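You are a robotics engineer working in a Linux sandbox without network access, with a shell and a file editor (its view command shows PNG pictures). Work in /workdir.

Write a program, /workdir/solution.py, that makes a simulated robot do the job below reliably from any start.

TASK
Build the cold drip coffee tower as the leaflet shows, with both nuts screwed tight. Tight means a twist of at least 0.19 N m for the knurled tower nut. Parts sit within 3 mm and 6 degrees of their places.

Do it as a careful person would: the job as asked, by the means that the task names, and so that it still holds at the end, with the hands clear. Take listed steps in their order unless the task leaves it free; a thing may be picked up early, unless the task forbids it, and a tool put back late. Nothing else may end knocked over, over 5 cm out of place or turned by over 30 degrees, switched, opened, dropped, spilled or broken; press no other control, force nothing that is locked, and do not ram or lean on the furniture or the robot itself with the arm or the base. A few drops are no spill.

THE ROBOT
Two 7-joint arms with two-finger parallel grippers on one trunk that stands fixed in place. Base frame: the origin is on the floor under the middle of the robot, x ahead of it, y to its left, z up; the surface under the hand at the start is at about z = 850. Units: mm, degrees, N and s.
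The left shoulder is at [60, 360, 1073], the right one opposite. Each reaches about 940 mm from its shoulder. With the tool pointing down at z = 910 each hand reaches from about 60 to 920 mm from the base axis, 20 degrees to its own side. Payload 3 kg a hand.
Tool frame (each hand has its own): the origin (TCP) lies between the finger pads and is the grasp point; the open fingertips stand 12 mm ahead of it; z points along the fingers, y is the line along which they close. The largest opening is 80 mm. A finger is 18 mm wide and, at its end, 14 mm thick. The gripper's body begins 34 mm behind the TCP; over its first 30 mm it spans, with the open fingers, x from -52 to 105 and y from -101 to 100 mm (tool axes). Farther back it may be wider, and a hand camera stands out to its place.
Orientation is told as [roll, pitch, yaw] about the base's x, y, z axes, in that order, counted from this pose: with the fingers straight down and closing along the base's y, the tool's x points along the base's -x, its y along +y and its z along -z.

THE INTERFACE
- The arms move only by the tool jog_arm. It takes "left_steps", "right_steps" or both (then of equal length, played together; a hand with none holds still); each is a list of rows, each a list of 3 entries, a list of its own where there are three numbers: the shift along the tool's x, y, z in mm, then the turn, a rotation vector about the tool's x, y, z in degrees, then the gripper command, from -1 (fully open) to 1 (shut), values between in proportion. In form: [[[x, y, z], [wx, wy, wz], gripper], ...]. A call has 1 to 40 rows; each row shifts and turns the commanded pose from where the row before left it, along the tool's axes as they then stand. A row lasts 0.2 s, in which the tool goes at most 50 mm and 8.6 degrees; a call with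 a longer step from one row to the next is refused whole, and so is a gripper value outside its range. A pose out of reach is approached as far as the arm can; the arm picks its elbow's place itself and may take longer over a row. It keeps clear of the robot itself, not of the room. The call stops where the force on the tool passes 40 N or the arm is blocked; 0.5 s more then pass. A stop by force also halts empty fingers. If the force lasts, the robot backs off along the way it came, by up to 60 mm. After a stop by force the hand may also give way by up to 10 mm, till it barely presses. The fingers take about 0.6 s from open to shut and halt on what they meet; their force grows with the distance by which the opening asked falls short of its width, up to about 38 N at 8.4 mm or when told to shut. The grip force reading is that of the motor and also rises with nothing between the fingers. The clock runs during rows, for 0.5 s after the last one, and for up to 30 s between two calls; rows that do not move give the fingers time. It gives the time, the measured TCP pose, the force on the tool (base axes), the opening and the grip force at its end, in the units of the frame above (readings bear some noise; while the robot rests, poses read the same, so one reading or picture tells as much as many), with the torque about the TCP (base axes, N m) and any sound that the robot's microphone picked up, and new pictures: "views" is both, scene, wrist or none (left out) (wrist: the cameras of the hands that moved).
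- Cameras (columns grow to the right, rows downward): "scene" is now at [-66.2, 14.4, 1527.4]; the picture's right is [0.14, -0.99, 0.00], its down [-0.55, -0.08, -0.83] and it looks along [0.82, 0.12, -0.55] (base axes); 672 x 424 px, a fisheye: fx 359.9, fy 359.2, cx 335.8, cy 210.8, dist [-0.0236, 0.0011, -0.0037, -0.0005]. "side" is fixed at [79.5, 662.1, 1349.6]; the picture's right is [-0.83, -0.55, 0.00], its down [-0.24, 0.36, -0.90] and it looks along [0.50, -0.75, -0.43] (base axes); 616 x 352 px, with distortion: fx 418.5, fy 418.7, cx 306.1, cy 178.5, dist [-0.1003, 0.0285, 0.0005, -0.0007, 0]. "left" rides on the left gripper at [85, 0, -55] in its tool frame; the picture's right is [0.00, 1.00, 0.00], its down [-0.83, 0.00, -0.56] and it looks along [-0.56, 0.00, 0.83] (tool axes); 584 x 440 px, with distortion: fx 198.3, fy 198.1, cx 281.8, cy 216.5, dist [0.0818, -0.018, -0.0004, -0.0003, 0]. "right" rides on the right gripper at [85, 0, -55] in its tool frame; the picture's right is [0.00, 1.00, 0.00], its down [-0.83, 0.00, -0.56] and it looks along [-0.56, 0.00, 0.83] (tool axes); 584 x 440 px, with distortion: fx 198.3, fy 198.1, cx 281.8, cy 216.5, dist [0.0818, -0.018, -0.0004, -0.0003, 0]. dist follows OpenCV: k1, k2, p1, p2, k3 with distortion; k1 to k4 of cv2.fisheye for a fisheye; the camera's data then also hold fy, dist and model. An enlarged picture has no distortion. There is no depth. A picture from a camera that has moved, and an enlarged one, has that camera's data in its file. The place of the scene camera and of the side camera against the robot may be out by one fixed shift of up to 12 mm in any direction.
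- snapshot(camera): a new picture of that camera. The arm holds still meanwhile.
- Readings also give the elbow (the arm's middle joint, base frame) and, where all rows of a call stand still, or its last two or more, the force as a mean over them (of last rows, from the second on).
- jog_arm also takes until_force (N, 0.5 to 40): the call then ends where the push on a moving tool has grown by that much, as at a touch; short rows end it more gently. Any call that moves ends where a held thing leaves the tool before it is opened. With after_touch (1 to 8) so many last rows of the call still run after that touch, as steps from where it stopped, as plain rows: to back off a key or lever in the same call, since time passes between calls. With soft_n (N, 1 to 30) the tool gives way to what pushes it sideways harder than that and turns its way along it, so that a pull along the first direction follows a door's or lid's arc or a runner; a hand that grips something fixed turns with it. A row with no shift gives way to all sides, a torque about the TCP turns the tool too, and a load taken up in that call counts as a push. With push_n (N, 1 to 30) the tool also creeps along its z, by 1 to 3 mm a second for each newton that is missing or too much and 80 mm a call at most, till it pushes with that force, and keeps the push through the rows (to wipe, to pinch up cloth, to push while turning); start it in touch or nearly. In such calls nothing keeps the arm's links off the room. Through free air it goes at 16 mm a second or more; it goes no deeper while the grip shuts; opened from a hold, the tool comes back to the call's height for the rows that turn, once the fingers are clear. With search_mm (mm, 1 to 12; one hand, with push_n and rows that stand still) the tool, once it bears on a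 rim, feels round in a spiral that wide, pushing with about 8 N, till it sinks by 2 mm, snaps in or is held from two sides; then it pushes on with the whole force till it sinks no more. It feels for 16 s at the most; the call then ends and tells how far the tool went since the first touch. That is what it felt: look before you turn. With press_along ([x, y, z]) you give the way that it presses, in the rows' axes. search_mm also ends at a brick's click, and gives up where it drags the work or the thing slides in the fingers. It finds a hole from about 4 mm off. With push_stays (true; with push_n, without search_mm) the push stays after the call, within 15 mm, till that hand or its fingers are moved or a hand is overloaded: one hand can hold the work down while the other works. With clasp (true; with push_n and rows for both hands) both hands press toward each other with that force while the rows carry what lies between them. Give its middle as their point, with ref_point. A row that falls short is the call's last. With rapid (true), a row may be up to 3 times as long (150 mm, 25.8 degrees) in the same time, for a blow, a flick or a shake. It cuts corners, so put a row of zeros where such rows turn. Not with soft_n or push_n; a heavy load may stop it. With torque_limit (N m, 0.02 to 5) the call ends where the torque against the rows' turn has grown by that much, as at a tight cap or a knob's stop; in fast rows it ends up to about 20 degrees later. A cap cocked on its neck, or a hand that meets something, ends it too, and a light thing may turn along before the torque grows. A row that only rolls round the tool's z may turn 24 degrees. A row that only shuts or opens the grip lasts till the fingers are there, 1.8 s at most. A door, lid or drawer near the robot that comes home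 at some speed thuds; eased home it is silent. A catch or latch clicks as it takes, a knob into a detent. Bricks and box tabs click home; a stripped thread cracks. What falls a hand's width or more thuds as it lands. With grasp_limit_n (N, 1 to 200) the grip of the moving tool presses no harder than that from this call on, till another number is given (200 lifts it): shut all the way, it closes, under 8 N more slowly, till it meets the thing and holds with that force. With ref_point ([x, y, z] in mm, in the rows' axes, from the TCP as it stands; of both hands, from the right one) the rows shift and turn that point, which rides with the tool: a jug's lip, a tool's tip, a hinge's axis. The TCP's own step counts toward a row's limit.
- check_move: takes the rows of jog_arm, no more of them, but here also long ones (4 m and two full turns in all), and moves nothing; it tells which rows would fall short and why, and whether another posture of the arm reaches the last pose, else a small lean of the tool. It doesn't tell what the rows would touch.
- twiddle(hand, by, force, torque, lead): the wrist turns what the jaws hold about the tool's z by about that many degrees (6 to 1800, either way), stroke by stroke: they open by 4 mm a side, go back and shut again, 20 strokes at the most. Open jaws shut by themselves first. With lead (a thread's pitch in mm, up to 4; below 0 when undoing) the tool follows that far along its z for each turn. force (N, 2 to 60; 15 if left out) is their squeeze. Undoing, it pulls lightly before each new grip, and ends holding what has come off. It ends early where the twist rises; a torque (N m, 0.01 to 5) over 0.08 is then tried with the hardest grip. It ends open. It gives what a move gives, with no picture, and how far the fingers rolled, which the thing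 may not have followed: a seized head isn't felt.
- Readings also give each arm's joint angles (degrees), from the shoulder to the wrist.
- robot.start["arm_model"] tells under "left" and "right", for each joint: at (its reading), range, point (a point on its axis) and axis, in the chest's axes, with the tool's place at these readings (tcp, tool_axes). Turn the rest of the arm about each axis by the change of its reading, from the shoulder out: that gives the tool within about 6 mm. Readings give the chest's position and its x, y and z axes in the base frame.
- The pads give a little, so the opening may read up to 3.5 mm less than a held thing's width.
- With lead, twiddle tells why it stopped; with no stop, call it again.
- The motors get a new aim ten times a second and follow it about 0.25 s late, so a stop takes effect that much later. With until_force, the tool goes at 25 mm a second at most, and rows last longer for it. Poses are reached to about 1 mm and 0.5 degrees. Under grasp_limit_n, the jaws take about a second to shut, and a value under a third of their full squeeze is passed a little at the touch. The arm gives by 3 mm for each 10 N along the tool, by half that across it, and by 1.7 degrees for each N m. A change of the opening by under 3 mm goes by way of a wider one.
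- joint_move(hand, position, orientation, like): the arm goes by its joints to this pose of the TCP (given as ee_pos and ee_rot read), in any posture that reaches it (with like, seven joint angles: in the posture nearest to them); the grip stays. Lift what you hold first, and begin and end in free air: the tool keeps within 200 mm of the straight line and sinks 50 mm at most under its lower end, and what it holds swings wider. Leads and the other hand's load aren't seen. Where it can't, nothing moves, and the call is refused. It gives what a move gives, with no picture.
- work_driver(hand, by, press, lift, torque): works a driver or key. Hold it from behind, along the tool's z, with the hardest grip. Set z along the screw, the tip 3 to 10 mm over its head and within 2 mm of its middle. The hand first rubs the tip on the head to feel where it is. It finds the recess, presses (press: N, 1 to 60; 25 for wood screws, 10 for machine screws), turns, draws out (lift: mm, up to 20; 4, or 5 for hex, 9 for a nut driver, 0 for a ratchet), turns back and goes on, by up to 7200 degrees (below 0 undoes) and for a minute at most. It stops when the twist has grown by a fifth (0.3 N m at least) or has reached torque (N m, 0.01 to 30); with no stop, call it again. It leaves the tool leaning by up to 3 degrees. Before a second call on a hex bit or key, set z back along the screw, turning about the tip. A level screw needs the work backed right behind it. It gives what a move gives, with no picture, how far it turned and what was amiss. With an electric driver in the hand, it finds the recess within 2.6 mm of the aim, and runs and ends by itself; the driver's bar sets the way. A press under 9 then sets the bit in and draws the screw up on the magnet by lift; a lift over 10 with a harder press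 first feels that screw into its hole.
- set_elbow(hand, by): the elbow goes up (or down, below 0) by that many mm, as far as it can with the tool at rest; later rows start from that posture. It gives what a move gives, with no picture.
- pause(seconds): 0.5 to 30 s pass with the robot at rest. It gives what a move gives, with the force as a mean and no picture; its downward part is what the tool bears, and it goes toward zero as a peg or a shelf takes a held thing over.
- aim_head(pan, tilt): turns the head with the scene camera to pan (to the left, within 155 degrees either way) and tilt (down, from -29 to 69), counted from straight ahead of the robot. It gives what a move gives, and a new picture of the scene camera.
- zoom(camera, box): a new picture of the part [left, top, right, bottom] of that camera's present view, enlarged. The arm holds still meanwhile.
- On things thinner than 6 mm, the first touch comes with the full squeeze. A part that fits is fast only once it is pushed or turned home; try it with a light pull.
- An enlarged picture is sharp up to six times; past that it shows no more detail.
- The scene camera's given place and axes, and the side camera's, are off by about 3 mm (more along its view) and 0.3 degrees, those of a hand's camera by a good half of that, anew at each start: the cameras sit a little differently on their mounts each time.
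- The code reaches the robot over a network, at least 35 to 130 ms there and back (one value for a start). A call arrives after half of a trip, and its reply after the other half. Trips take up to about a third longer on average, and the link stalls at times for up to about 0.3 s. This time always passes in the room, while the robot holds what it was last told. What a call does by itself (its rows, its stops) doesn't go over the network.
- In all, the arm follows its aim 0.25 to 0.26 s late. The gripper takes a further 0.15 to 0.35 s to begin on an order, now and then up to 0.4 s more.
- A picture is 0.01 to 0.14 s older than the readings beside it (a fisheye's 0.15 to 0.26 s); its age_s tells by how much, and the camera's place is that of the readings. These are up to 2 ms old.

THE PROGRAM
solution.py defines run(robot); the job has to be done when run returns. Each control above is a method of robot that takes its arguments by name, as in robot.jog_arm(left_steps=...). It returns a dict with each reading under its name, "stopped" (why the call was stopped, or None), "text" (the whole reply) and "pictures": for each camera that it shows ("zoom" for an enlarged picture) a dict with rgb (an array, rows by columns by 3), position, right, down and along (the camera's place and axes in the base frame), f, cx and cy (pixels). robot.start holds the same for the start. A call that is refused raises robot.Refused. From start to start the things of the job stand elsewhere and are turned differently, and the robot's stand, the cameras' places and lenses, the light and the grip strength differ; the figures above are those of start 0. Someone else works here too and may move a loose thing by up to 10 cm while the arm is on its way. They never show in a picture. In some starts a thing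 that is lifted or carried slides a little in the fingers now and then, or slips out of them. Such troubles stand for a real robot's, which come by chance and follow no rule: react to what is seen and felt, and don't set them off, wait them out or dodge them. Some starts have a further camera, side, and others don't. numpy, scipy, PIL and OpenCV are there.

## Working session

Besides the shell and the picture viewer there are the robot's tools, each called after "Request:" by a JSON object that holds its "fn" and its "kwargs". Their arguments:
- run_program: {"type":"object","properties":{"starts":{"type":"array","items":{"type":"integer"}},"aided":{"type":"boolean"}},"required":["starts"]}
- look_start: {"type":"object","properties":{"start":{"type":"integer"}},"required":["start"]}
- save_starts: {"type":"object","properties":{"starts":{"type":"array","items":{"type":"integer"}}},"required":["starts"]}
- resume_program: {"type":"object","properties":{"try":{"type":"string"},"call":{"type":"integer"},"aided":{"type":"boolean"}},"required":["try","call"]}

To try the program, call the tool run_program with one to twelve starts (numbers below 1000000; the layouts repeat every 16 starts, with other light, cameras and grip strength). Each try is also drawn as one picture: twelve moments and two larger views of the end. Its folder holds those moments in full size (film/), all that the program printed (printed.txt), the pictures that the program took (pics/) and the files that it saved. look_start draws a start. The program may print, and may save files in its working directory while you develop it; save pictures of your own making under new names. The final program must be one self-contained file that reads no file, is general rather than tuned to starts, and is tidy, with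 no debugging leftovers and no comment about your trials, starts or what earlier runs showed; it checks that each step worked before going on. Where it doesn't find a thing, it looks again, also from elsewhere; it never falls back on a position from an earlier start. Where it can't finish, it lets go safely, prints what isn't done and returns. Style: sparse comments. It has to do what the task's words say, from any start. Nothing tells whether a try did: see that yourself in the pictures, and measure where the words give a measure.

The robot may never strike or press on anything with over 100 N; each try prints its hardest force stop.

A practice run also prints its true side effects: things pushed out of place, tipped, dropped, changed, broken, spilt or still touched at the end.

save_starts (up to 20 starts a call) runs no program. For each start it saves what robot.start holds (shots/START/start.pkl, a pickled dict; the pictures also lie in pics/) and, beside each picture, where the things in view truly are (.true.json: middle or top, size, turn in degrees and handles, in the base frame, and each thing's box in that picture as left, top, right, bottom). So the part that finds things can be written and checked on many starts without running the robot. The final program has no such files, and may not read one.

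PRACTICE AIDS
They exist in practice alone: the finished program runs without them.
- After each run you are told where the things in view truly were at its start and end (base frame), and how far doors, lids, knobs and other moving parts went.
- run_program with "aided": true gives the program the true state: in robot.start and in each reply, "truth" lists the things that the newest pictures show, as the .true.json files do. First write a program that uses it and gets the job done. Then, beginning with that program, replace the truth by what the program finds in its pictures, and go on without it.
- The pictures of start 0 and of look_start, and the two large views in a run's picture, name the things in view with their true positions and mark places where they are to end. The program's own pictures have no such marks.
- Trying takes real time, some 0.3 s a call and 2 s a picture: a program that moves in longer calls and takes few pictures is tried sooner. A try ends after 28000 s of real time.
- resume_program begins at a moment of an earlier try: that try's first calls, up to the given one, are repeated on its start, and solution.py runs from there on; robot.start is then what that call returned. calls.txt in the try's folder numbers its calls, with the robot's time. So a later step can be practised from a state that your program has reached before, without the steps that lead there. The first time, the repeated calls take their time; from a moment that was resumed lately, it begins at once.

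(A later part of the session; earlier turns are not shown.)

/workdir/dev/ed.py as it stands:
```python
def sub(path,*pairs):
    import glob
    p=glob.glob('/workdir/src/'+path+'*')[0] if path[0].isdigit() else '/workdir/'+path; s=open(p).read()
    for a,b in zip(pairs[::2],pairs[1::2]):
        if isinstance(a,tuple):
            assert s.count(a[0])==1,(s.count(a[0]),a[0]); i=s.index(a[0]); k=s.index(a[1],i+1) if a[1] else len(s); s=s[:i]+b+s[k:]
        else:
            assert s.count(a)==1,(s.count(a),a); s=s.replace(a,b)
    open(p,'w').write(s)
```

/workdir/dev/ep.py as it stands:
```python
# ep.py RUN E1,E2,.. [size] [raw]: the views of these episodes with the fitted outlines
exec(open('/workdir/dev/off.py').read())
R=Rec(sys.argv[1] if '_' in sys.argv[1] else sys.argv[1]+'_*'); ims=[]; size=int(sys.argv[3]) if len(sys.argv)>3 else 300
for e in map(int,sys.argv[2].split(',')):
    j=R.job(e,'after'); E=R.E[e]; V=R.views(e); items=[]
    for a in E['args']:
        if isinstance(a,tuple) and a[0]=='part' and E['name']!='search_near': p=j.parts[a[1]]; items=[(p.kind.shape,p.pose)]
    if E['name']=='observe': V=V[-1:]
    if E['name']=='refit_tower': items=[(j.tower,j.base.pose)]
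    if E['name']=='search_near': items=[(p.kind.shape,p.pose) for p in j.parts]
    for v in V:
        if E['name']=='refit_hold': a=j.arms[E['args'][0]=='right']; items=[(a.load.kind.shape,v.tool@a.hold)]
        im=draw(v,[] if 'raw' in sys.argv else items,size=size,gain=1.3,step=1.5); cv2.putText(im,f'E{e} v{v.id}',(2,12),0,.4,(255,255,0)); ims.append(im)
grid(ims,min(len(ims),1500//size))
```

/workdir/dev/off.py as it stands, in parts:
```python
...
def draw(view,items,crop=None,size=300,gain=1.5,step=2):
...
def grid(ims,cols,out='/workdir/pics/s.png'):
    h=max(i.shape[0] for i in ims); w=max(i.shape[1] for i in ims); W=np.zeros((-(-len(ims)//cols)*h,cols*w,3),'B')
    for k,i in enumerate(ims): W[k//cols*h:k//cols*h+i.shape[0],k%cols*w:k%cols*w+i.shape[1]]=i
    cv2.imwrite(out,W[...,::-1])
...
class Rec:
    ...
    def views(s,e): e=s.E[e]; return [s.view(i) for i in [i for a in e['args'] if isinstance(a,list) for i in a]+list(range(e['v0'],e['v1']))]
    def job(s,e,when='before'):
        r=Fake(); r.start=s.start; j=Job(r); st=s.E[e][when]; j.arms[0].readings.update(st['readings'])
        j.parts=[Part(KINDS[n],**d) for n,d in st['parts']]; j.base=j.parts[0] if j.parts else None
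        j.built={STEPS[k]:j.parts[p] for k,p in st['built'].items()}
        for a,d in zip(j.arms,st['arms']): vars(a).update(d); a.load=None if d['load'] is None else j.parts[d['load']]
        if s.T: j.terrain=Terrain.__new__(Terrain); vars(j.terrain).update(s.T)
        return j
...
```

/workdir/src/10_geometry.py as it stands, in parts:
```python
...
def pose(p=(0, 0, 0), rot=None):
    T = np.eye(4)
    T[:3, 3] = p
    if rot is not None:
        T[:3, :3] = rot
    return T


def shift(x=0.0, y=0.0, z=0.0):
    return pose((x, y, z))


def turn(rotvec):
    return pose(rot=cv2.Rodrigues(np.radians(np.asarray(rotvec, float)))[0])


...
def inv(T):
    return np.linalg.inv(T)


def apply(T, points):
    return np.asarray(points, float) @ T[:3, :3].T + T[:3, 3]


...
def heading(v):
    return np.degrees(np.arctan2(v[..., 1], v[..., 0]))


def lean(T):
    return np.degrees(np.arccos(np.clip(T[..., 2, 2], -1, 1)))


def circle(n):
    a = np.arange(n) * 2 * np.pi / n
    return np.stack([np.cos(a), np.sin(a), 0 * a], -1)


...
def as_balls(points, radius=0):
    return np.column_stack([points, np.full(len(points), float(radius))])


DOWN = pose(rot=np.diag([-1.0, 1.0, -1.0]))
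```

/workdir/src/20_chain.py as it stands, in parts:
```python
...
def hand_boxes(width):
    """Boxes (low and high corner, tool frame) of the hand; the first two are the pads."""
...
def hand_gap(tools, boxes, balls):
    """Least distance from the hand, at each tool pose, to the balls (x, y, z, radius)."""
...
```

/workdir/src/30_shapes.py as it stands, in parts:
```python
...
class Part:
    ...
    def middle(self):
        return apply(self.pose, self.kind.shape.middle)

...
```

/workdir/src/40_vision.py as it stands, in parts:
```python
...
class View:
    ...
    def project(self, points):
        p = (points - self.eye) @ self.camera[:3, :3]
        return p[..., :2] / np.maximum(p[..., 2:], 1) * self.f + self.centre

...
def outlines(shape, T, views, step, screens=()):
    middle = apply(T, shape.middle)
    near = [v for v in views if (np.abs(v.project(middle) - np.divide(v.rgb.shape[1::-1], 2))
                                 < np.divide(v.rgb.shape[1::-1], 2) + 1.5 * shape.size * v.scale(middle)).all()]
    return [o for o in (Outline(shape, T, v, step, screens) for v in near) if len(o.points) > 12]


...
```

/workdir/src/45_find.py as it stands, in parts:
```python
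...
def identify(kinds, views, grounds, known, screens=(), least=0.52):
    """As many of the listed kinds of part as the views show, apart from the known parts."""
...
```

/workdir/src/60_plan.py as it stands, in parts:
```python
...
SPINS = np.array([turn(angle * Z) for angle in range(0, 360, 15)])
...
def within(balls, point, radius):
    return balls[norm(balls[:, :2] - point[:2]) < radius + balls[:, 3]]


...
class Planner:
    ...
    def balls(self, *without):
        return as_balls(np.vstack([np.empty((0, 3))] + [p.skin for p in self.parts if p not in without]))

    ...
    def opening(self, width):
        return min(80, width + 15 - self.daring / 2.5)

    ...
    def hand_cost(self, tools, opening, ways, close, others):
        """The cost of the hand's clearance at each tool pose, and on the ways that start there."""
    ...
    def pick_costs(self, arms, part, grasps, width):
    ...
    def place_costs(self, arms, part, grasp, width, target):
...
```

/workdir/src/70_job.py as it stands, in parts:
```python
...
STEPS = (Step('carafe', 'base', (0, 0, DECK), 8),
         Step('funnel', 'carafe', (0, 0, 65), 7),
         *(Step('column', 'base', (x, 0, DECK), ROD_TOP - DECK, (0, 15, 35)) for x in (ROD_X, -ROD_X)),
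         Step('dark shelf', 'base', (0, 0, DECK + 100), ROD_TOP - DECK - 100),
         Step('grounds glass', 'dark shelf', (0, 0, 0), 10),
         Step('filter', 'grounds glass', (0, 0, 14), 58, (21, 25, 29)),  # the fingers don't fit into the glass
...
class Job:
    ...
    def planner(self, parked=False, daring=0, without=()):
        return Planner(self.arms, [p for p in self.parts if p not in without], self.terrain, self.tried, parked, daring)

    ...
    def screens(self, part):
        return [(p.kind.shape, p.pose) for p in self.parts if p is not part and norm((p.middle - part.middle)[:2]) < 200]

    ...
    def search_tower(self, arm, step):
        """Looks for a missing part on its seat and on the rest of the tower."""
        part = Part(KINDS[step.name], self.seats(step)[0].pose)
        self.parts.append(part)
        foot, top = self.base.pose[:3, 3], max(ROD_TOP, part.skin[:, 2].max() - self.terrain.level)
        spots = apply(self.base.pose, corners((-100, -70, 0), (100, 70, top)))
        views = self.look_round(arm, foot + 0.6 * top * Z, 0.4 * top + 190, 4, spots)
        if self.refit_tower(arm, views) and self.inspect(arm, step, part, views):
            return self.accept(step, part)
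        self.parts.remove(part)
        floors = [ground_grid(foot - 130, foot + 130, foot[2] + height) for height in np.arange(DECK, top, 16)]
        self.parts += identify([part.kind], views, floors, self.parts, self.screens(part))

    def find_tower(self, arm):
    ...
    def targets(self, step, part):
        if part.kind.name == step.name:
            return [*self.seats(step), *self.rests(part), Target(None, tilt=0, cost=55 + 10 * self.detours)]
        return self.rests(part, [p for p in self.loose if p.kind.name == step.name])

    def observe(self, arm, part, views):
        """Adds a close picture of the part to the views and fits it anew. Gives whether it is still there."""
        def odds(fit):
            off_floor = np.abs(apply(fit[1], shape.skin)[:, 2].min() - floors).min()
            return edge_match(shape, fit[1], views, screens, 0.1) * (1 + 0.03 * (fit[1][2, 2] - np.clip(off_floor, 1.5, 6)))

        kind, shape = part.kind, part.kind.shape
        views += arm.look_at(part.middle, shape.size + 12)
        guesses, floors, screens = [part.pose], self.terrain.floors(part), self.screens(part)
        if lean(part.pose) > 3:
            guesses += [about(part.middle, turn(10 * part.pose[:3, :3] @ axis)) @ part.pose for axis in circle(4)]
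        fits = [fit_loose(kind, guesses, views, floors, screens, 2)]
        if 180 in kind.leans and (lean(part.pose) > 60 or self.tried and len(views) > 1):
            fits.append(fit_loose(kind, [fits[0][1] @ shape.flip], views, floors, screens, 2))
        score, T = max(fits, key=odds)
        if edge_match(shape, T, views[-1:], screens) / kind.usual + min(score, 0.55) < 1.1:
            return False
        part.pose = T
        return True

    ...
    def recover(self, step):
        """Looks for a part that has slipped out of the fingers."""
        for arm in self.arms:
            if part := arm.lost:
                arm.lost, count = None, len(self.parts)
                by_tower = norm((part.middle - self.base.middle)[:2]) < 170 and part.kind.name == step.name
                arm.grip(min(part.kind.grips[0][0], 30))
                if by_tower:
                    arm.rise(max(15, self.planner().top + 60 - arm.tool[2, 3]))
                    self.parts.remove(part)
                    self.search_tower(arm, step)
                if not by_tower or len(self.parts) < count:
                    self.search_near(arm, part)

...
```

```bash
cd /workdir; cat > /tmp/e.py <<'E'
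exec(open('/workdir/dev/ed.py').read())
sub('70',("            off_floor = ","\n        kind, shape = part.kind"),
'''            off_floor = np.abs(apply(fit[1], shape.skin)[:, 2].min() - floors).min()
            support = np.concatenate([[0]] + [line.support(0.1) for line in outlines(shape, fit[1], views, 2, screens)])
            return support.sum() / np.sqrt(len(support)) * (1 + 0.03 * (fit[1][2, 2] - np.clip(off_floor, 1.5, 6)))
''',
"""        self.parts += identify([part.kind], views, floors, self.parts, self.screens(part))
""","""        self.parts += [p for p in identify([part.kind], views, floors, self.parts, self.screens(part))
                       if (np.abs(apply(inv(self.base.pose), p.middle)[:2]) < (95, 60)).all()]
""")
E
python3 /tmp/e.py; ls /tmp/*.txt /workdir/data/*.txt 2>/dev/null; (OMP_NUM_THREADS=1 python3 dev/t12.py "range(100,116)" > /tmp/t12a.txt 2>&1 &); W=230 dev/lg 029_start5 | sed -n 90,135p;  W=230 dev/lg 029_start0 | grep -v refit | tail -32
```

```text
 368 582.2 < choose_grip left part [618.2 -21.5 864.2] lean 89.4 yaw 112.3 grasp [-9.4 0. 90.5] lean 120.0 yaw 179.9 tool [595.7 66. 874.5] lean 150.6 yaw -75.6 q [47. 13. -24. 127. 56. 34. 83.]
 372 597.4 < observe True d[-0.38 0.09 0.76] r[-0.85 -0.22 -0.19] [617.8 -21.5 864.9] lean 90.3 yaw -92.9 TE [0.4 -0. 0.3] tilt 90 yaw -166.0
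 374 600.5 < observe True d[-0.02 0.17 0.53] r[-0.38 -0.15 -0.03] [617.8 -21.3 865.5] lean 90.7 yaw -78.3 TE [0.4 -0.2 0.1] tilt 90 yaw -166.0
 376 605.2 ! pick Trouble('the hand met something on its way to the column')
 376 605.2 ! fit_in Trouble('the hand met something on its way to the column')
 376 605.2 > fit_in E135 ('step' 3 'column')
 376 605.2 < choose_grip right part [589. 190.7 858.1] lean 0.0 yaw -0.0 grasp [0.7 -2.5 96.5] lean 120.0 yaw -75.0 tool [589.7 188.2 954.6] lean 120.0 yaw -75.0 q [44. 34. -17. 93. 80. 67. -119.]
 381 620.2 < observe True d[0.33 -0.47 0.26] r[0. 0.03 0.] [589.3 190.2 858.4] lean 0.1 yaw 0.0 TE [-0.4 0.7 -0.4] tilt 0 yaw -90.0
 383 623.4 < observe True d[0.13 0.27 -0.09] r[0.01 -0.07 0.] [589.5 190.5 858.3] lean 0.0 yaw 0.0 TE [-0.4 0.5 -0.3] tilt 0 yaw -90.0
 389 633.6 < refit_hold d[0.1 0.09 0.17] r[-0.06 -0. 0.03] TE [-1. 0.3 -0.] tilt 0 yaw -29.0
 390 633.6 < refit_tower True d[0.04 -0.84 0.] r[0. 0. -0.02] [494.1 -106.2 849.] lean 0.0 yaw -89.5
 395 636.0 < refit_hold d[-0.07 0.14 -0.48] r[-0.11 0.18 0.05] TE [-0.9 0.3 -0.] tilt 0 yaw -29.0
 395 636.0 < refit_tower True d[-0.34 0.01 0.04] r[0. -0. 0.16] [493.7 -106.2 849.] lean 0.0 yaw -89.4
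 421 660.0 < refit_tower True d[0.02 -0.46 -0.03] r[-0.03 0.03 -0.61] [493.8 -106.6 849.] lean 0.0 yaw -90.0
 421 660.0 < inspect True [-62.4 0.3 24.2] lean 0.0 yaw -0.0 TE [-1.1 0.2 0.8] tilt 0 yaw -29.0
 421 660.0 > fit_in E149 ('step' 4 'dark shelf')
 421 660.0 < choose_grip left part [509.3 116.1 868.3] lean 0.8 yaw 90.2 grasp [0. 0. 10.] lean 180.0 yaw 30.0 tool [509.2 116.1 878.3] lean 179.2 yaw 120.2 q [29. 2. -0. 134. -1. 43. -31.]
 425 666.8 < observe True d[-0.17 0.1 -0.] r[-0.13 1.33 -0.19] [509.1 116.2 868.3] lean 0.5 yaw 90.0 TE [-0.2 -0.2 -0.3] tilt 0 yaw -90.0
 427 669.9 < observe True d[0.28 -0.63 -1.09] r[-0.11 0.37 -0.07] [509.4 115.6 867.2] lean 0.9 yaw 89.9 TE [-0.5 0.4 0.8] tilt 0 yaw -90.0
 433 680.4 < refit_hold d[0.03 0.04 -0.47] r[-0.05 0.04 0.19] TE [-0.1 0.5 0.3] tilt 1 yaw -90.0
 434 680.4 < refit_tower True d[-0.17 0.42 0.13] r[-0.02 0.02 0.67] [493.6 -106.2 849.1] lean 0.1 yaw -89.3
 438 683.6 < refit_hold d[0.04 -0. -0.12] r[0.08 -0.18 0.08] TE [-0.4 0.7 -0.1] tilt 1 yaw -89.0
 438 683.6 < refit_tower True d[-0.03 -0.07 0.09] r[-0.01 0.01 0.1] [493.6 -106.3 849.2] lean 0.1 yaw -89.2
 471 711.6 < refit_tower False d[0. 0. 0.] r[-0. -0. 0.] [493.6 -106.3 849.2] lean 0.1 yaw -89.2
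 471 711.6 < inspect True [0.1 0.2 124.1] lean 0.0 yaw 0.0 TE [0.1 0.3 0.6] tilt 0 yaw -89.0
 471 711.6 > fit_in E163 ('step' 5 'grounds glass')
 471 711.6 < choose_grip right part [501.9 -363.2 858.1] lean 0.0 yaw -0.0 grasp [0. 0. 64.] lean 180.0 yaw 150.0 tool [501.9 -363.2 922.1] lean 180.0 yaw 150.0 q [-0. -13. 0. 144. -0. 49. 30.]
 475 718.2 < observe True d[0.47 0.11 -0.15] r[0.07 -0.01 -0.] [502.4 -363.1 857.9] lean 0.0 yaw -0.0 TE [-0.4 0.1 0.1] tilt 0 yaw -90.0
 477 721.5 < observe True d[-0.13 0.11 0.32] r[0.01 -0. -0.] [502.2 -363. 858.3] lean 0.0 yaw -0.0 TE [-0.2 0. -0.3] tilt 0 yaw -90.0
 484 734.2 ! fit_in Trouble('TEST DROP grounds glass 61')
 493 744.6 < search_near 
 493 744.6 > fit_in E170 ('step' 5 'grounds glass')
 493 744.6 < choose_grip right part [412.8 -259.4 883.1] lean 89.1 yaw -55.1 grasp [-6.1 -0. 63.1] lean 135.0 yaw -179.8 tool [457.2 -304. 890.2] lean 135.9 yaw 134.9 q [-10. 12. 2. 123. 24. 83. 25.]
 495 749.7 < observe True d[0.49 0.12 0.59] r[0.61 0.72 -0.02] [413.3 -259.2 883.7] lean 90.1 yaw -152.5 TE [-0.6 0.8 -0.6] tilt 90 yaw -135.0
 497 753.0 < observe True d[-0.31 0.15 -1.03] r[0.1 0.09 0.12] [412.9 -259.1 882.7] lean 90.2 yaw -176.4 TE [-0.4 0.6 0.5] tilt 90 yaw -135.0
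 504 767.4 < refit_hold d[0.41 -0.17 -0.68] r[0.11 -0.07 -0.02] TE [-0.5 0.6 -0.6] tilt 0 yaw 121.0
 505 767.4 < refit_tower True d[0.9 -0.13 0.41] r[0. 0.01 0.02] [494.5 -106.4 849.6] lean 0.1 yaw -89.2
 510 774.8 < refit_hold d[0.27 -0.04 -0.23] r[0.02 0.31 -0.] TE [-0. -0.5 -0.4] tilt 0 yaw 121.0
 510 774.8 < refit_tower True d[-0.63 0.33 0.46] r[0. -0.03 -0.1] [493.8 -106.1 850.1] lean 0.0 yaw -89.3
 522 786.3 < refit_tower True d[0.54 0.13 0.3] r[0.02 -0.02 -0.06] [494.4 -106. 850.4] lean 0.0 yaw -89.3
 522 786.3 < inspect True [0.1 -0.5 124.2] lean 0.0 yaw -0.0 TE [-0.9 0.1 -0.6] tilt 0 yaw 121.0
 522 786.3 > fit_in E184 ('step' 6 'filter')
 522 786.3 < choose_grip right part [689.5 -223.8 849.9] lean 0.0 yaw 0.0 grasp [0. 0. 51.] lean 180.0 yaw -135.0 tool [689.5 -223.8 900.9] lean 180.0 yaw -135.0 q [46. 27. -38. 102. 19. 58. -45.]
 526 792.6 < observe True d[0.1 0.19 -0.12] r[-0. 0. -0.] [689.6 -223.6 849.8] lean 0.0 yaw 0.0 TE [0.4 -0.4 -0.3] tilt 0 yaw -174.0
 528 795.8 < observe True d[-0.12 -0.16 0.09] r[-0.02 0.04 -0.] [689.5 -223.8 849.9] lean 0.1 yaw 0.0 TE [0.5 -0.3 -0.4] tilt 0 yaw -174.0
 533 804.1 < refit_hold d[-0.84 -0.07 -0.3] r[0.08 0.27 0.] TE [-0.7 -0.1 0.1] tilt 0 yaw -173.0
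 699 1232.5 > fit_in E255 ('step' 12 'nut')
 706 1257.7 < search_near 
 706 1257.7 ! choose_grip Trouble('the nut cannot be gripped where it was seen')
 706 1257.7 ! fit_in Trouble('the nut cannot be gripped where it was seen')
 706 1257.7 > fit_in E259 ('step' 12 'nut')
 713 1282.6 < search_near 
 713 1282.6 ! choose_grip Trouble('the nut cannot be gripped where it was seen')
 713 1282.6 ! fit_in Trouble('the nut cannot be gripped where it was seen')
 713 1282.6 > fit_in E263 ('step' 12 'nut')
 720 1306.8 < search_near 
 720 1306.8 ! choose_grip Trouble('the nut cannot be gripped where it was seen')
 720 1306.8 ! fit_in Trouble('the nut cannot be gripped where it was seen')
 720 1306.8 > fit_in E267 ('step' 12 'nut')
 727 1332.6 < search_near 
 727 1332.6 ! choose_grip Trouble('the nut cannot be gripped where it was seen')
 727 1332.6 ! fit_in Trouble('the nut cannot be gripped where it was seen')
 727 1332.6 > fit_in E271 ('step' 12 'nut')
 734 1357.4 < search_near 
 734 1357.4 ! choose_grip Trouble('the nut cannot be gripped where it was seen')
 734 1357.4 ! fit_in Trouble('the nut cannot be gripped where it was seen')
 734 1357.4 > fit_in E275 ('step' 12 'nut')
 741 1382.1 < search_near 
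 741 1382.1 ! choose_grip Trouble('the nut cannot be gripped where it was seen')
 741 1382.1 ! fit_in Trouble('the nut cannot be gripped where it was seen')
 741 1382.1 > fit_in E279 ('step' 12 'nut')
 748 1406.2 < search_near 
 748 1406.2 ! choose_grip Trouble('the nut cannot be gripped where it was seen')
 748 1406.2 ! fit_in Trouble('the nut cannot be gripped where it was seen')
 748 1406.2 > fit_in E283 ('step' 12 'nut')
 755 1430.3 < search_near 
 755 1430.3 ! choose_grip Trouble('the nut cannot be gripped where it was seen')
 755 1430.3 ! fit_in Trouble('the nut cannot be gripped where it was seen')
```

```bash
cd /workdir; python3 dev/ep.py 029_start0 285 500; python3 - <<'E'
exec(open('/workdir/dev/off.py').read())
R=Rec('029_start0'); j=R.job(284)
print([(p.kind.name,p.middle.round(),round(lean(p.pose))) for p in j.loose], j.base.pose[:3,3])
E
W=230 dev/lg 029_start5 372 376; W=230 dev/lg 029_start5 | grep -A22 "'step' 8" | head -50
```

```text
[('valve', array([ 485., -260.,  881.]), 2), ('bung', array([465., 235., 864.]), 0), ('tank', array([ 610., -225.,  904.]), 0), ('lid', array([ 566., -413.,  868.]), 11), ('nut', array([550., 177., 871.]), 89)] [514.31 -92.99 850.21]
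 372 597.4 fit column 1.34
 372 597.4 < observe True d[-0.38 0.09 0.76] r[-0.85 -0.22 -0.19] [617.8 -21.5 864.9] lean 90.3 yaw -92.9 TE [0.4 -0. 0.3] tilt 90 yaw -166.0
 373 600.5 . jog_a l 12 {'uf': 4} [590.4 84.1 905.5] [0.0 30.3 104.2] F [-0.1 0.8 -0.4] T [0.01 0.0 0.02] w 29.0 
 374 600.5 fit column 1.39
 374 600.5 < observe True d[-0.02 0.17 0.53] r[-0.38 -0.15 -0.03] [617.8 -21.3 865.5] lean 90.7 yaw -78.3 TE [0.4 -0.2 0.1] tilt 90 yaw -166.0
 375 603.1 . jog_a l 10 {'uf': 4} [594.7 70.2 878.0] [0.2 30.7 104.3] F [0.0 -0.2 0.4] T [0.02 0.0 -0.01] w 28.9 stopped in row 9 (left hand): the force on the tool changed by as much as was asked; the commanded pose now lies on t
 376 605.2 . jog_a l 8 [585.0 104.5 945.4] [0.0 29.3 104.3] F [-0.1 0.1 -0.9] T [0.02 0.02 -0.01] w 29.0 
 376 605.2 ! pick Trouble('the hand met something on its way to the column')
 376 605.2 ! fit_in Trouble('the hand met something on its way to the column')
 376 605.2 > recover E134 ('step' 3 'column')
 376 605.2 < recover 
 376 605.2 > fit_in E135 ('step' 3 'column')
 376 605.2 > choose_grip E136 ('step' 3 'column')
 376 605.2 < choose_grip right part [589. 190.7 858.1] lean 0.0 yaw -0.0 grasp [0.7 -2.5 96.5] lean 120.0 yaw -75.0 tool [589.7 188.2 954.6] lean 120.0 yaw -75.0 q [44. 34. -17. 93. 80. 67. -119.]
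 376 605.2 > pick E137 
 610 904.2 > fit_in E219 ('step' 8 'column')
 610 904.2 < choose_grip right part [404.3 209.8 869.] lean 96.6 yaw -36.1 grasp [-8.4 0.1 95.8] lean 105.0 yaw 179.6 tool [323.3 261.5 866.4] lean 158.4 yaw -32.5 q [50. 39. 32. 87. -42. 73. -52.]
 613 913.6 REFUSED joint_move it found no way there; nothing moved
 614 914.9 REFUSED joint_move it found no way there; nothing moved
 615 916.8 REFUSED joint_move it found no way there; nothing moved
 615 916.8 ! pick Blocked('the right arm cannot go there: it found no way there; nothing moved')
 615 916.8 ! fit_in Blocked('the right arm cannot go there: it found no way there; nothing moved')
 615 916.8 > fit_in E223 ('step' 8 'column')
 615 916.8 < choose_grip right part [617.8 -21.3 865.5] lean 90.7 yaw -78.3 grasp [-9.4 0. 13.5] lean 120.0 yaw 180.0 tool [614.5 -8.1 874.7] lean 149.3 yaw -75.8 q [47. 38. -5. 82. -24. 76. -53.]
 617 921.5 < observe True d[0.16 0.15 -1.42] r[1.6 0.31 -0.1] [618. -21.1 864.1] lean 89.1 yaw 100.3 TE [0.2 -0.4 0.1] tilt 90 yaw -166.0
 619 924.7 < observe True d[-0.08 -0.16 -3.33] r[2.67 0.66 -0.1] [617.9 -21.3 860.7] lean 86.3 yaw 102.8 TE [0.2 -0.1 1.] tilt 90 yaw -166.0
 625 938.0 < refit_hold d[-0.92 -0.07 -1.02] r[-0.06 -0.36 0.04] TE [0.8 0.4 -1.4] tilt 176 yaw -83.0
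 626 938.0 < refit_tower True d[0.5 -0.47 -0.41] r[0.01 0.01 -0.21] [494. -106.7 849.5] lean 0.1 yaw -89.4
 631 940.5 < refit_hold d[-8.07 -0.35 5.79] r[-0.19 6.71 0.71] TE [12.8 -8.5 -4.4] tilt 176 yaw -83.0
 631 940.5 < refit_tower True d[-0.11 0.2 0.06] r[0.01 0. -0.06] [493.9 -106.5 849.5] lean 0.1 yaw -89.4
 635 941.9 < refit_hold d[0.04 0. -0.04] r[0.02 -0.09 -0.01] TE [12.7 -7.5 -6.2] tilt 177 yaw -83.0
 635 941.9 < refit_tower True d[0.19 -0.09 -0.22] r[-0. 0.01 0.04] [494.1 -106.6 849.3] lean 0.1 yaw -89.4
 654 958.8 < refit_tower True d[0.04 -0.13 0.33] r[-0. -0.01 0.35] [494.2 -106.7 849.7] lean 0.1 yaw -89.0
 654 958.8 < inspect True [61.8 0.4 134.] lean 0.0 yaw -0.0 TE [-1.9 0.3 -109.7] tilt 0 yaw -94.0
 654 958.8 > fit_in E239 ('step' 9 'column')
 654 958.8 < choose_grip right part [404.3 209.8 869.] lean 96.6 yaw -36.1 grasp [-8.4 0.1 95.8] lean 105.0 yaw 179.6 tool [323.3 261.5 866.4] lean 158.4 yaw -32.5 q [50. 39. 32. 87. -42. 73. -52.]
 656 963.2 REFUSED joint_move it found no way there; nothing moved
 657 964.4 REFUSED joint_move it found no way there; nothing moved
 658 965.4 REFUSED joint_move it found no way there; nothing moved
 658 965.4 ! pick Blocked('the right arm cannot go there: it found no way there; nothing moved')
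 658 965.4 ! fit_in Blocked('the right arm cannot go there: it found no way there; nothing moved')
 658 965.4 > fit_in E243 ('step' 9 'column')
 658 965.4 < choose_grip right part [404.3 209.8 869.] lean 96.6 yaw -36.1 grasp [-9.4 0.1 13.5] lean 120.0 yaw 179.6 tool [392.1 217.6 876.8] lean 143.4 yaw -32.5 q [51. 39. 28. 87. -53. 80. -51.]
 658 965.4 REFUSED joint_move it found no way there; nothing moved
 659 967.5 REFUSED joint_move it found no way there; nothing moved
```

View /workdir/pics/s.png

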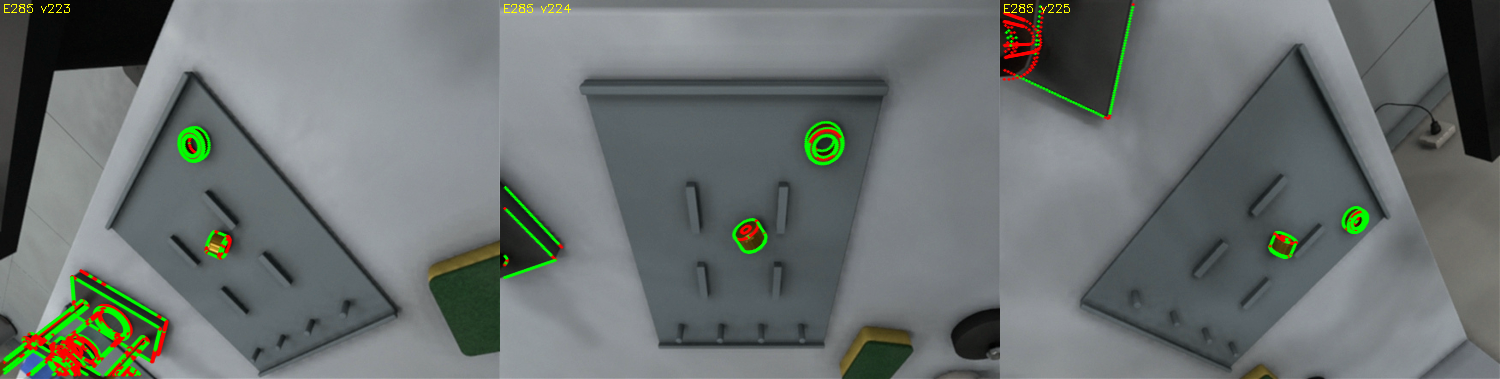

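```bash
cd /workdir; cat > /tmp/a.py <<'E'
exec(open('/workdir/dev/off.py').read())
R=Rec('029_start0'); j=R.job(284); st=STEPS[12]
part=next(p for p in j.loose if p.kind.name=='nut'); pl=j.planner(True,5); T=j.targets(st,part); kind=part.kind
for (rank,(width,height)),pitch in itertools.product(enumerate(kind.grips),range(-165,181,15)):
    spin, rot = heading(part.pose[2, :3]), turn(pitch * Y)
    side = np.sign(rot[0, 2]) * max(4, 9 * np.abs(rot[0, :3]).sum() + 1.8 - width / 2)
    grasp = turn(spin * Z) @ shift(side, 0, height) @ rot @ DOWN @ shift(z=-3)
    pc=pl.pick_costs(j.arms,part,SPINS@grasp,width)
    if min(c[0].min() for c in pc)<1e9:
        print(height,pitch,round(side,1),[(c[0].min().round(),c[0].argmin()) for c in pc],'seat',[c[0].min().round() for c in pl.place_costs(j.arms,part,grasp,width,T[0])],'rest',min(c[0].min().round() for t in T[1:5] for c in pl.place_costs(j.arms,part,grasp,width,t)))
E
python3 /tmp/a.py; W=250 dev/lg 029_start5 610 616 | cut -c1-220; grep -n "^61[1-5] " runs/029_start5/calls.txt | cut -c1-330; cat /tmp/t12a.txt
```

```text
 610 904.2 . jog_a l 6 [493.0 -105.3 1155.4] [0.1 -15.0 -59.1] F [0.0 0.7 -0.8] T [0.02 0.0 0.03] w 60.8 
 610 904.2 < refit_tower True d[0.21 -0.27 -0.16] r[-0.06 0.02 0.] [493.5 -106.2 849.9] lean 0.1 yaw -89.2
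 610 904.2 > inspect E217 left ('step' 7 'spreader') ('part' 18 'spreader') [203]
 610 904.2 < inspect True [-0.4 -0.6 190.1] lean 0.1 yaw -0.0 TE [-0.2 -0.5 -1.] tilt 0 yaw -134.0
 610 904.2 < fit_in 
 610 904.2 > recover E218 ('step' 8 'column')
 610 904.2 < recover 
 610 904.2 > fit_in E219 ('step' 8 'column')
 610 904.2 > choose_grip E220 ('step' 8 'column')
 610 904.2 < choose_grip right part [404.3 209.8 869.] lean 96.6 yaw -36.1 grasp [-8.4 0.1 95.8] lean 105.0 yaw 179.6 tool [323.3 261.5 866.4] lean 158.4 yaw -32.5 q [50. 39. 32. 87. -42. 73. -52.]
 610 904.2 > pick E221 
 611 909.1 . joint l 0 [536.8 248.7 1245.5] [0.8 -7.1 -30.2] F [0.1 0.2 -0.3] T [0.0 -0.01 -0.03] w 60.8 
 612 910.8 . joint l 0 [359.4 479.3 1289.8] [-0.3 -0.4 -0.2] F [0.1 0.7 1.4] T [-0.01 -0.05 -0.02] w 60.8 
 613 913.6 . joint r 0 [554.7 -154.3 1257.5] [-11.0 20.0 68.9] F [-0.7 -1.1 -0.3] T [0.02 0.0 -0.02] w 22.0 
 613 913.6 REFUSED joint_move it found no way there; nothing moved
 614 914.9 . joint r 0 [505.2 86.2 1107.2] [-6.5 24.8 107.3] F [-0.5 1.3 0.4] T [-0.03 0.01 0.01] w 22.0 
 614 914.9 REFUSED joint_move it found no way there; nothing moved
 615 916.8 . joint r 0 [420.1 193.4 1024.6] [-2.9 24.2 127.4] F [-0.2 -1.0 -1.1] T [0.03 0.02 0.0] w 22.0 
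 615 916.8 REFUSED joint_move it found no way there; nothing moved
 615 916.8 ! pick Blocked('the right arm cannot go there: it found no way there; nothing moved')
 615 916.8 ! fit_in Blocked('the right arm cannot go there: it found no way there; nothing moved')
 615 916.8 > recover E222 ('step' 8 'column')
 615 916.8 < recover 
 615 916.8 > fit_in E223 ('step' 8 'column')
 615 916.8 > choose_grip E224 ('step' 8 'column')
 615 916.8 < choose_grip right part [617.8 -21.3 865.5] lean 90.7 yaw -78.3 grasp [-9.4 0. 13.5] lean 120.0 yaw 180.0 tool [614.5 -8.1 874.7] lean 149.3 yaw -75.8 q [47. 38. -5. 82. -24. 76. -53.]
 615 916.8 > pick E225 
 616 921.5 . joint r 0 [604.2 31.6 943.3] [0.1 30.6 104.3] F [-0.1 -0.5 -0.3] T [-0.02 0.01 0.03] w 22.0 
611:611 909.1 s joint_move
612:612 910.8 s joint_move
613:613 913.6 s joint_move
614:614 914.9 s joint_move
615:615 916.8 s joint_move
```

```bash
cd /workdir; cat > /tmp/a.py <<'E'
exec(open('/workdir/dev/off.py').read())
R=Rec('029_start0'); j=R.job(284); st=STEPS[12]
part=next(p for p in j.loose if p.kind.name=='nut'); pl=j.planner(True,5); kind=part.kind; print(part.pose)
width,height=kind.grips[0]
for pitch in (-90,-60,60,90):
    spin, rot = heading(part.pose[2, :3]), turn(pitch * Y)
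    side = np.sign(rot[0, 2]) * max(4, 9 * np.abs(rot[0, :3]).sum() + 1.8 - width / 2)
    grasp = turn(spin * Z) @ shift(side, 0, height) @ rot @ DOWN @ shift(z=-3)
    tools=part.pose@SPINS@grasp; ways=[tools@shift(z=-b) for b in (15,40,80)]+[shift(z=50)@tools]; boxes=hand_boxes(pl.opening(width)); spot=tools[:,:3,3].mean(0)
    g=[np.min([hand_gap(T[:1],boxes,b) for T in (tools,*ways)],0) for b in (as_balls(part.skin),within(pl.terrain.relief,spot,170),pl.balls(part),pl.terrain.backdrop)]
    print(pitch,lean(tools[0]),g,pl.hand_cost(tools,pl.opening(width),ways,as_balls(part.skin),pl.balls(part))[:3],[c[0][:2] for c in pl.pick_costs(j.arms,part,SPINS@grasp,width)])
print([(p.kind.name,p.middle.round()) for p in j.parts if p.seat is None])
E
python3 /tmp/a.py; cat /tmp/t12a.txt; ps aux | grep t12 | head -3
```

```text
[[ -0.    -0.46   0.89 541.45]
 [  0.02   0.89   0.46 172.47]
 [ -1.     0.02   0.01 871.37]
 [  0.     0.     0.     1.  ]]
-90 0.5756484669118356 [array([0.]), array([0.]), array([18.09]), array([99.])] [inf inf inf] [array([inf, inf]), array([inf, inf])]
-60 30.57564846691211 [array([0.]), array([0.]), array([39.76]), array([99.])] [inf inf inf] [array([inf, inf]), array([inf, inf])]
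60 150.57564846691213 [array([6.3]), array([0.]), array([55.73]), array([99.])] [inf inf inf] [array([inf, inf]), array([inf, inf])]
90 179.42435153308818 [array([6.3]), array([0.]), array([45.72]), array([99.])] [inf inf inf] [array([inf, inf]), array([inf, inf])]
[('valve', array([ 485., -260.,  881.])), ('bung', array([465., 235., 864.])), ('tank', array([ 610., -225.,  904.])), ('lid', array([ 566., -413.,  868.])), ('holder', array([ 457., -326.,  870.])), ('nut', array([550., 177., 871.]))]
agent    10269  0.0  0.0   4320  2664 ?        S    23:29   0:00 grep t12
```

```bash
cd /workdir; cat > /tmp/a.py <<'E'
exec(open('/workdir/dev/off.py').read())
R=Rec('029_start0'); j=R.job(284); v=R.views(285)[1]; im=draw(v,[],size=1100,gain=1.6); k=1100/v.rgb.shape[1]
r=j.terrain.relief; r=r[r[:,2]>j.terrain.level+9]
for p in v.project(r[:,:3])*k: cv2.circle(im,tuple(p.astype(int)),1,(255,0,0),-1)
print(np.unique(j.terrain.heights)); grid([im],1)
E
python3 /tmp/a.py
```

```text
[-144.      0.      8.     16.     22.32   23.04   30.  ]
```

View /workdir/pics/s.png

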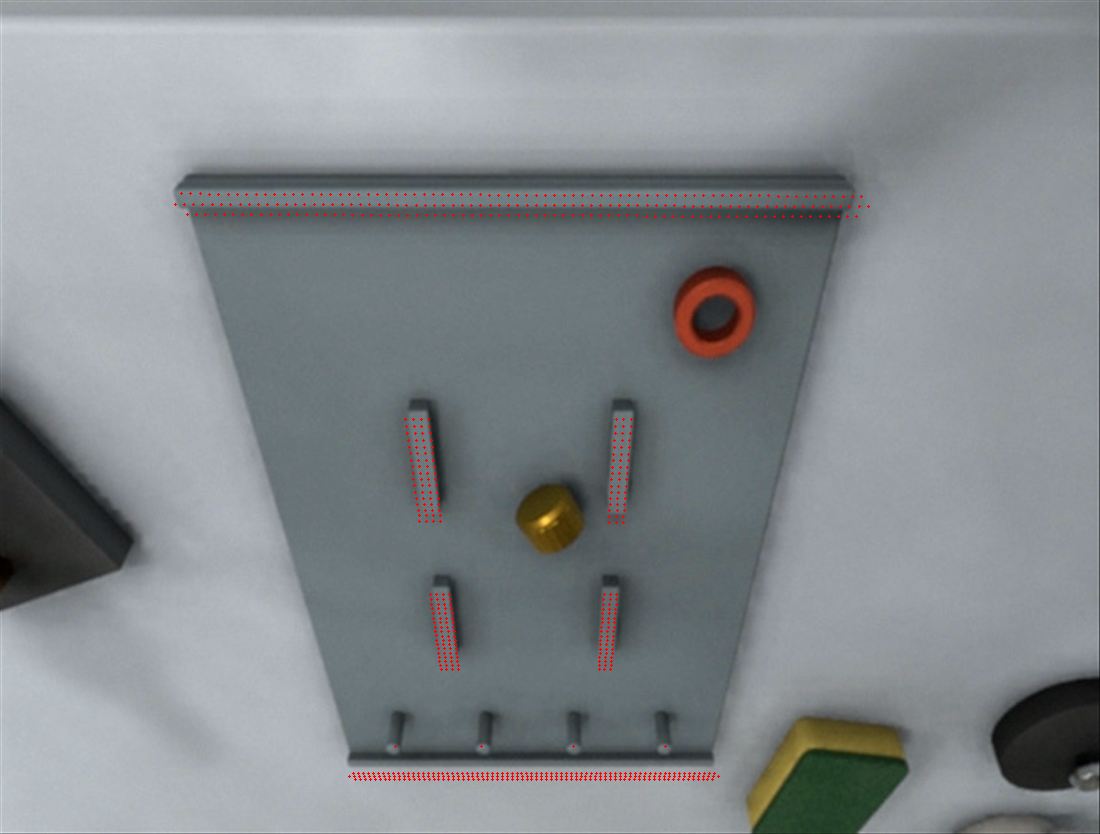

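```bash
cd /workdir; for f in $(grep -l "slipped out" runs/*/printed.txt); do d=$(dirname $f); echo "$(basename $d): $(grep -v TEST $f | cut -c1-60 | sed 's/; trying.*//; s/ out of the fingers//; s/^the //' | uniq -c | awk '{$1=$1};1' | head -6 | tr '\n' '|')"; done; ls runs | wc -l; cat /tmp/t12a.txt
```

```text
019_start4: 1 spreader slipped|1 pale shelf slipped|1 built 17 calls 711 t 1200 pics 223 cpu 84 real 1491 mem ['49|
019_start5: 1 left arm was stopped: stopped (left hand): the force on|1 hand met something on its way to the funnel|1 spreader slipped|13 spreader cannot be gripped where it lies|1 EXC Trouble('the spreader could not be built in')|1 built 7 calls 351 t 498 pics 121 cpu 73 real 572 mem ['505',|
020_start10: 1 column slipped|1 built 17 calls 707 t 1204 pics 207 cpu 92 real 1889 mem ['49|
020_start7: 1 nut does not come tight|1 nut slipped|1 nut does not go onto its seat|1 built 17 calls 797 t 1722 pics 230 cpu 91 real 2913 mem ['49|
020_start9: 1 column slipped|1 built 17 calls 705 t 1207 pics 210 cpu 99 real 1976 mem ['48|
027_start55: 1 grounds glass slipped|1 built 17 calls 827 t 1675 pics 214 cpu 101 real 2578 mem ['4|
027_start63: 1 valve slipped|1 built 17 calls 721 t 1302 pics 203 cpu 97 real 1791 mem ['50|
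027_start64: 1 column slipped|1 right arm was stopped: stopped (right hand): the held th|1 hand met something on its way to the column|1 built 17 calls 736 t 1214 pics 231 cpu 126 real 1724 mem ['4|
028_start107: 1 carafe slipped|1 hand met something on its way to the carafe|11 funnel does not go onto its seat|1 STOPPED the funnel could not be built in|1 built 1 calls 1521 t 1471 pics 195 cpu 62 real 2257 mem ['50|
028_start97: 1 bung slipped|1 built 17 calls 708 t 1198 pics 205 cpu 82 real 1856 mem ['51|
028_start99: 1 pale shelf slipped|1 built 17 calls 738 t 1263 pics 209 cpu 96 real 1910 mem ['50|
029_start4: 1 lid slipped|1 built 17 calls 873 t 1418 pics 245 cpu 125 real 2649 mem ['4|
77
100 39s [705. -25.]
```

```bash
cd /workdir; for f in $(grep -l "slipped out" runs/*/printed.txt); do d=$(dirname $f); echo "== $(basename $d)"; grep -E " \. (jog|joint|twid)|slipped" $d/log.txt | grep -B2 "slipped" | grep -v "slipped\|^--" | sed -E 's/ +/ /g; s/,//g; s/ F \[[^]]*\] T \[[^]]*\]//' | cut -c1-150; done
```

```text
== 019_start4
 336 441.4 . jog_a r 1 [699.7 -22.0 870.8] [0.0 -15.2 135.1] w 52.0 
 337 443.9 . jog_a r 9 [699.3 -22.2 985.0] [-0.2 -15.0 135.1] w 0.1 stopped in row 9 (right hand): the held thing left the tool; the commanded pose is
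 434 570.2 . jog_a l 1 [475.1 264.8 877.1] [-0.1 0.3 -60.3] w 58.8 
 435 573.1 . jog_a l 8 [476.1 264.7 985.2] [-0.1 0.2 -60.0] w 0.1 stopped in row 8 (left hand): the held thing left the tool; the commanded pose is no
== 019_start5
 340 481.4 . joint l 0 [363.6 -69.6 1258.3] [-0.3 1.2 -73.3] w 50.4 
 341 483.3 . joint l 0 [494.5 -106.9 1155.8] [-0.2 0.3 -43.6] w 0.2 stopped (left hand): the held thing left the tool; the commanded pose is now the m
== 020_start10
 417 523.1 . jog_a l 1 [745.5 191.2 955.1] [0.0 -14.9 -105.1] w 14.6 
 418 525.6 . jog_a l 8 [744.5 190.3 1072.4] [0.0 -14.9 -105.1] w 0.2 stopped in row 8 (left hand): the held thing left the tool; the commanded pose is
== 020_start7
 523 1069.5 . jog_a r 1 [603.3 -40.5 1115.4] [-0.8 0.8 86.8] w 24.8 
 524 1071.2 . jog_a r 5 [604.0 -40.9 1144.7] [-0.9 0.7 86.8] w 0.0 stopped in row 5 (right hand): the held thing left the tool; the commanded pose is 
== 020_start9
 421 557.9 . jog_a l 1 [743.7 140.2 954.7] [-0.1 -14.9 -104.9] w 14.7 
 422 560.1 . jog_a l 8 [745.4 141.9 1053.7] [-0.1 -14.9 -104.9] w 0.1 stopped in row 8 (left hand): the held thing left the tool; the commanded pose i
== 027_start55
 279 366.1 . jog_a l 9 [498.8 42.0 1038.3] [0.1 -0.4 -134.8] w 50.0 
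 280 367.2 . joint l 0 [498.1 44.0 1046.5] [0.1 -0.4 -135.1] w 0.1 stopped (left hand): the held thing left the tool; the commanded pose is now the me
== 027_start63
 589 1136.8 . jog_a r 1 [599.5 -337.0 882.8] [-25.3 16.6 -161.3] w 15.3 
 590 1139.2 . jog_a r 9 [599.9 -336.2 990.4] [-25.3 16.7 -161.2] w 0.0 stopped in row 9 (right hand): the held thing left the tool; the commanded pose
== 027_start64
 143 215.8 . jog_a r 1 [696.5 86.5 948.9] [0.3 -60.0 104.8] w 14.7 
 144 218.0 . jog_a r 8 [696.9 88.4 1062.8] [0.3 -60.0 104.7] w 0.0 
== 028_start107
 84 106.4 . jog_a r 1 [510.5 -95.4 930.8] [0.0 0.0 45.0] w 56.7 
 85 109.0 . jog_a r 8 [509.7 -96.8 1048.5] [0.1 -0.2 45.1] w 0.1 stopped in row 8 (right hand): the held thing left the tool; the commanded pose is no
== 028_start97
 599 1053.7 . jog_a l 1 [568.4 359.2 863.7] [-0.1 0.1 -119.9] w 25.9 
 600 1056.1 . jog_a l 9 [568.0 359.0 988.1] [-0.1 0.1 -119.9] w 0.0 
== 028_start99
 450 585.5 . jog_a l 1 [575.5 165.9 877.4] [0.2 -0.2 -90.0] w 59.0 
 451 588.5 . jog_a l 8 [572.7 165.1 986.4] [0.3 -0.1 -90.0] w 0.0 stopped in row 8 (left hand): the held thing left the tool; the commanded pose is no
== 029_start4
 811 1329.4 . jog_a r 1 [640.5 -330.4 876.6] [-0.1 0.1 -14.9] w 15.0 
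 812 1331.9 . jog_a r 9 [639.5 -331.3 993.6] [-0.1 0.1 -14.9] w 0.0 stopped in row 9 (right hand): the held thing left the tool; the commanded pose is
```

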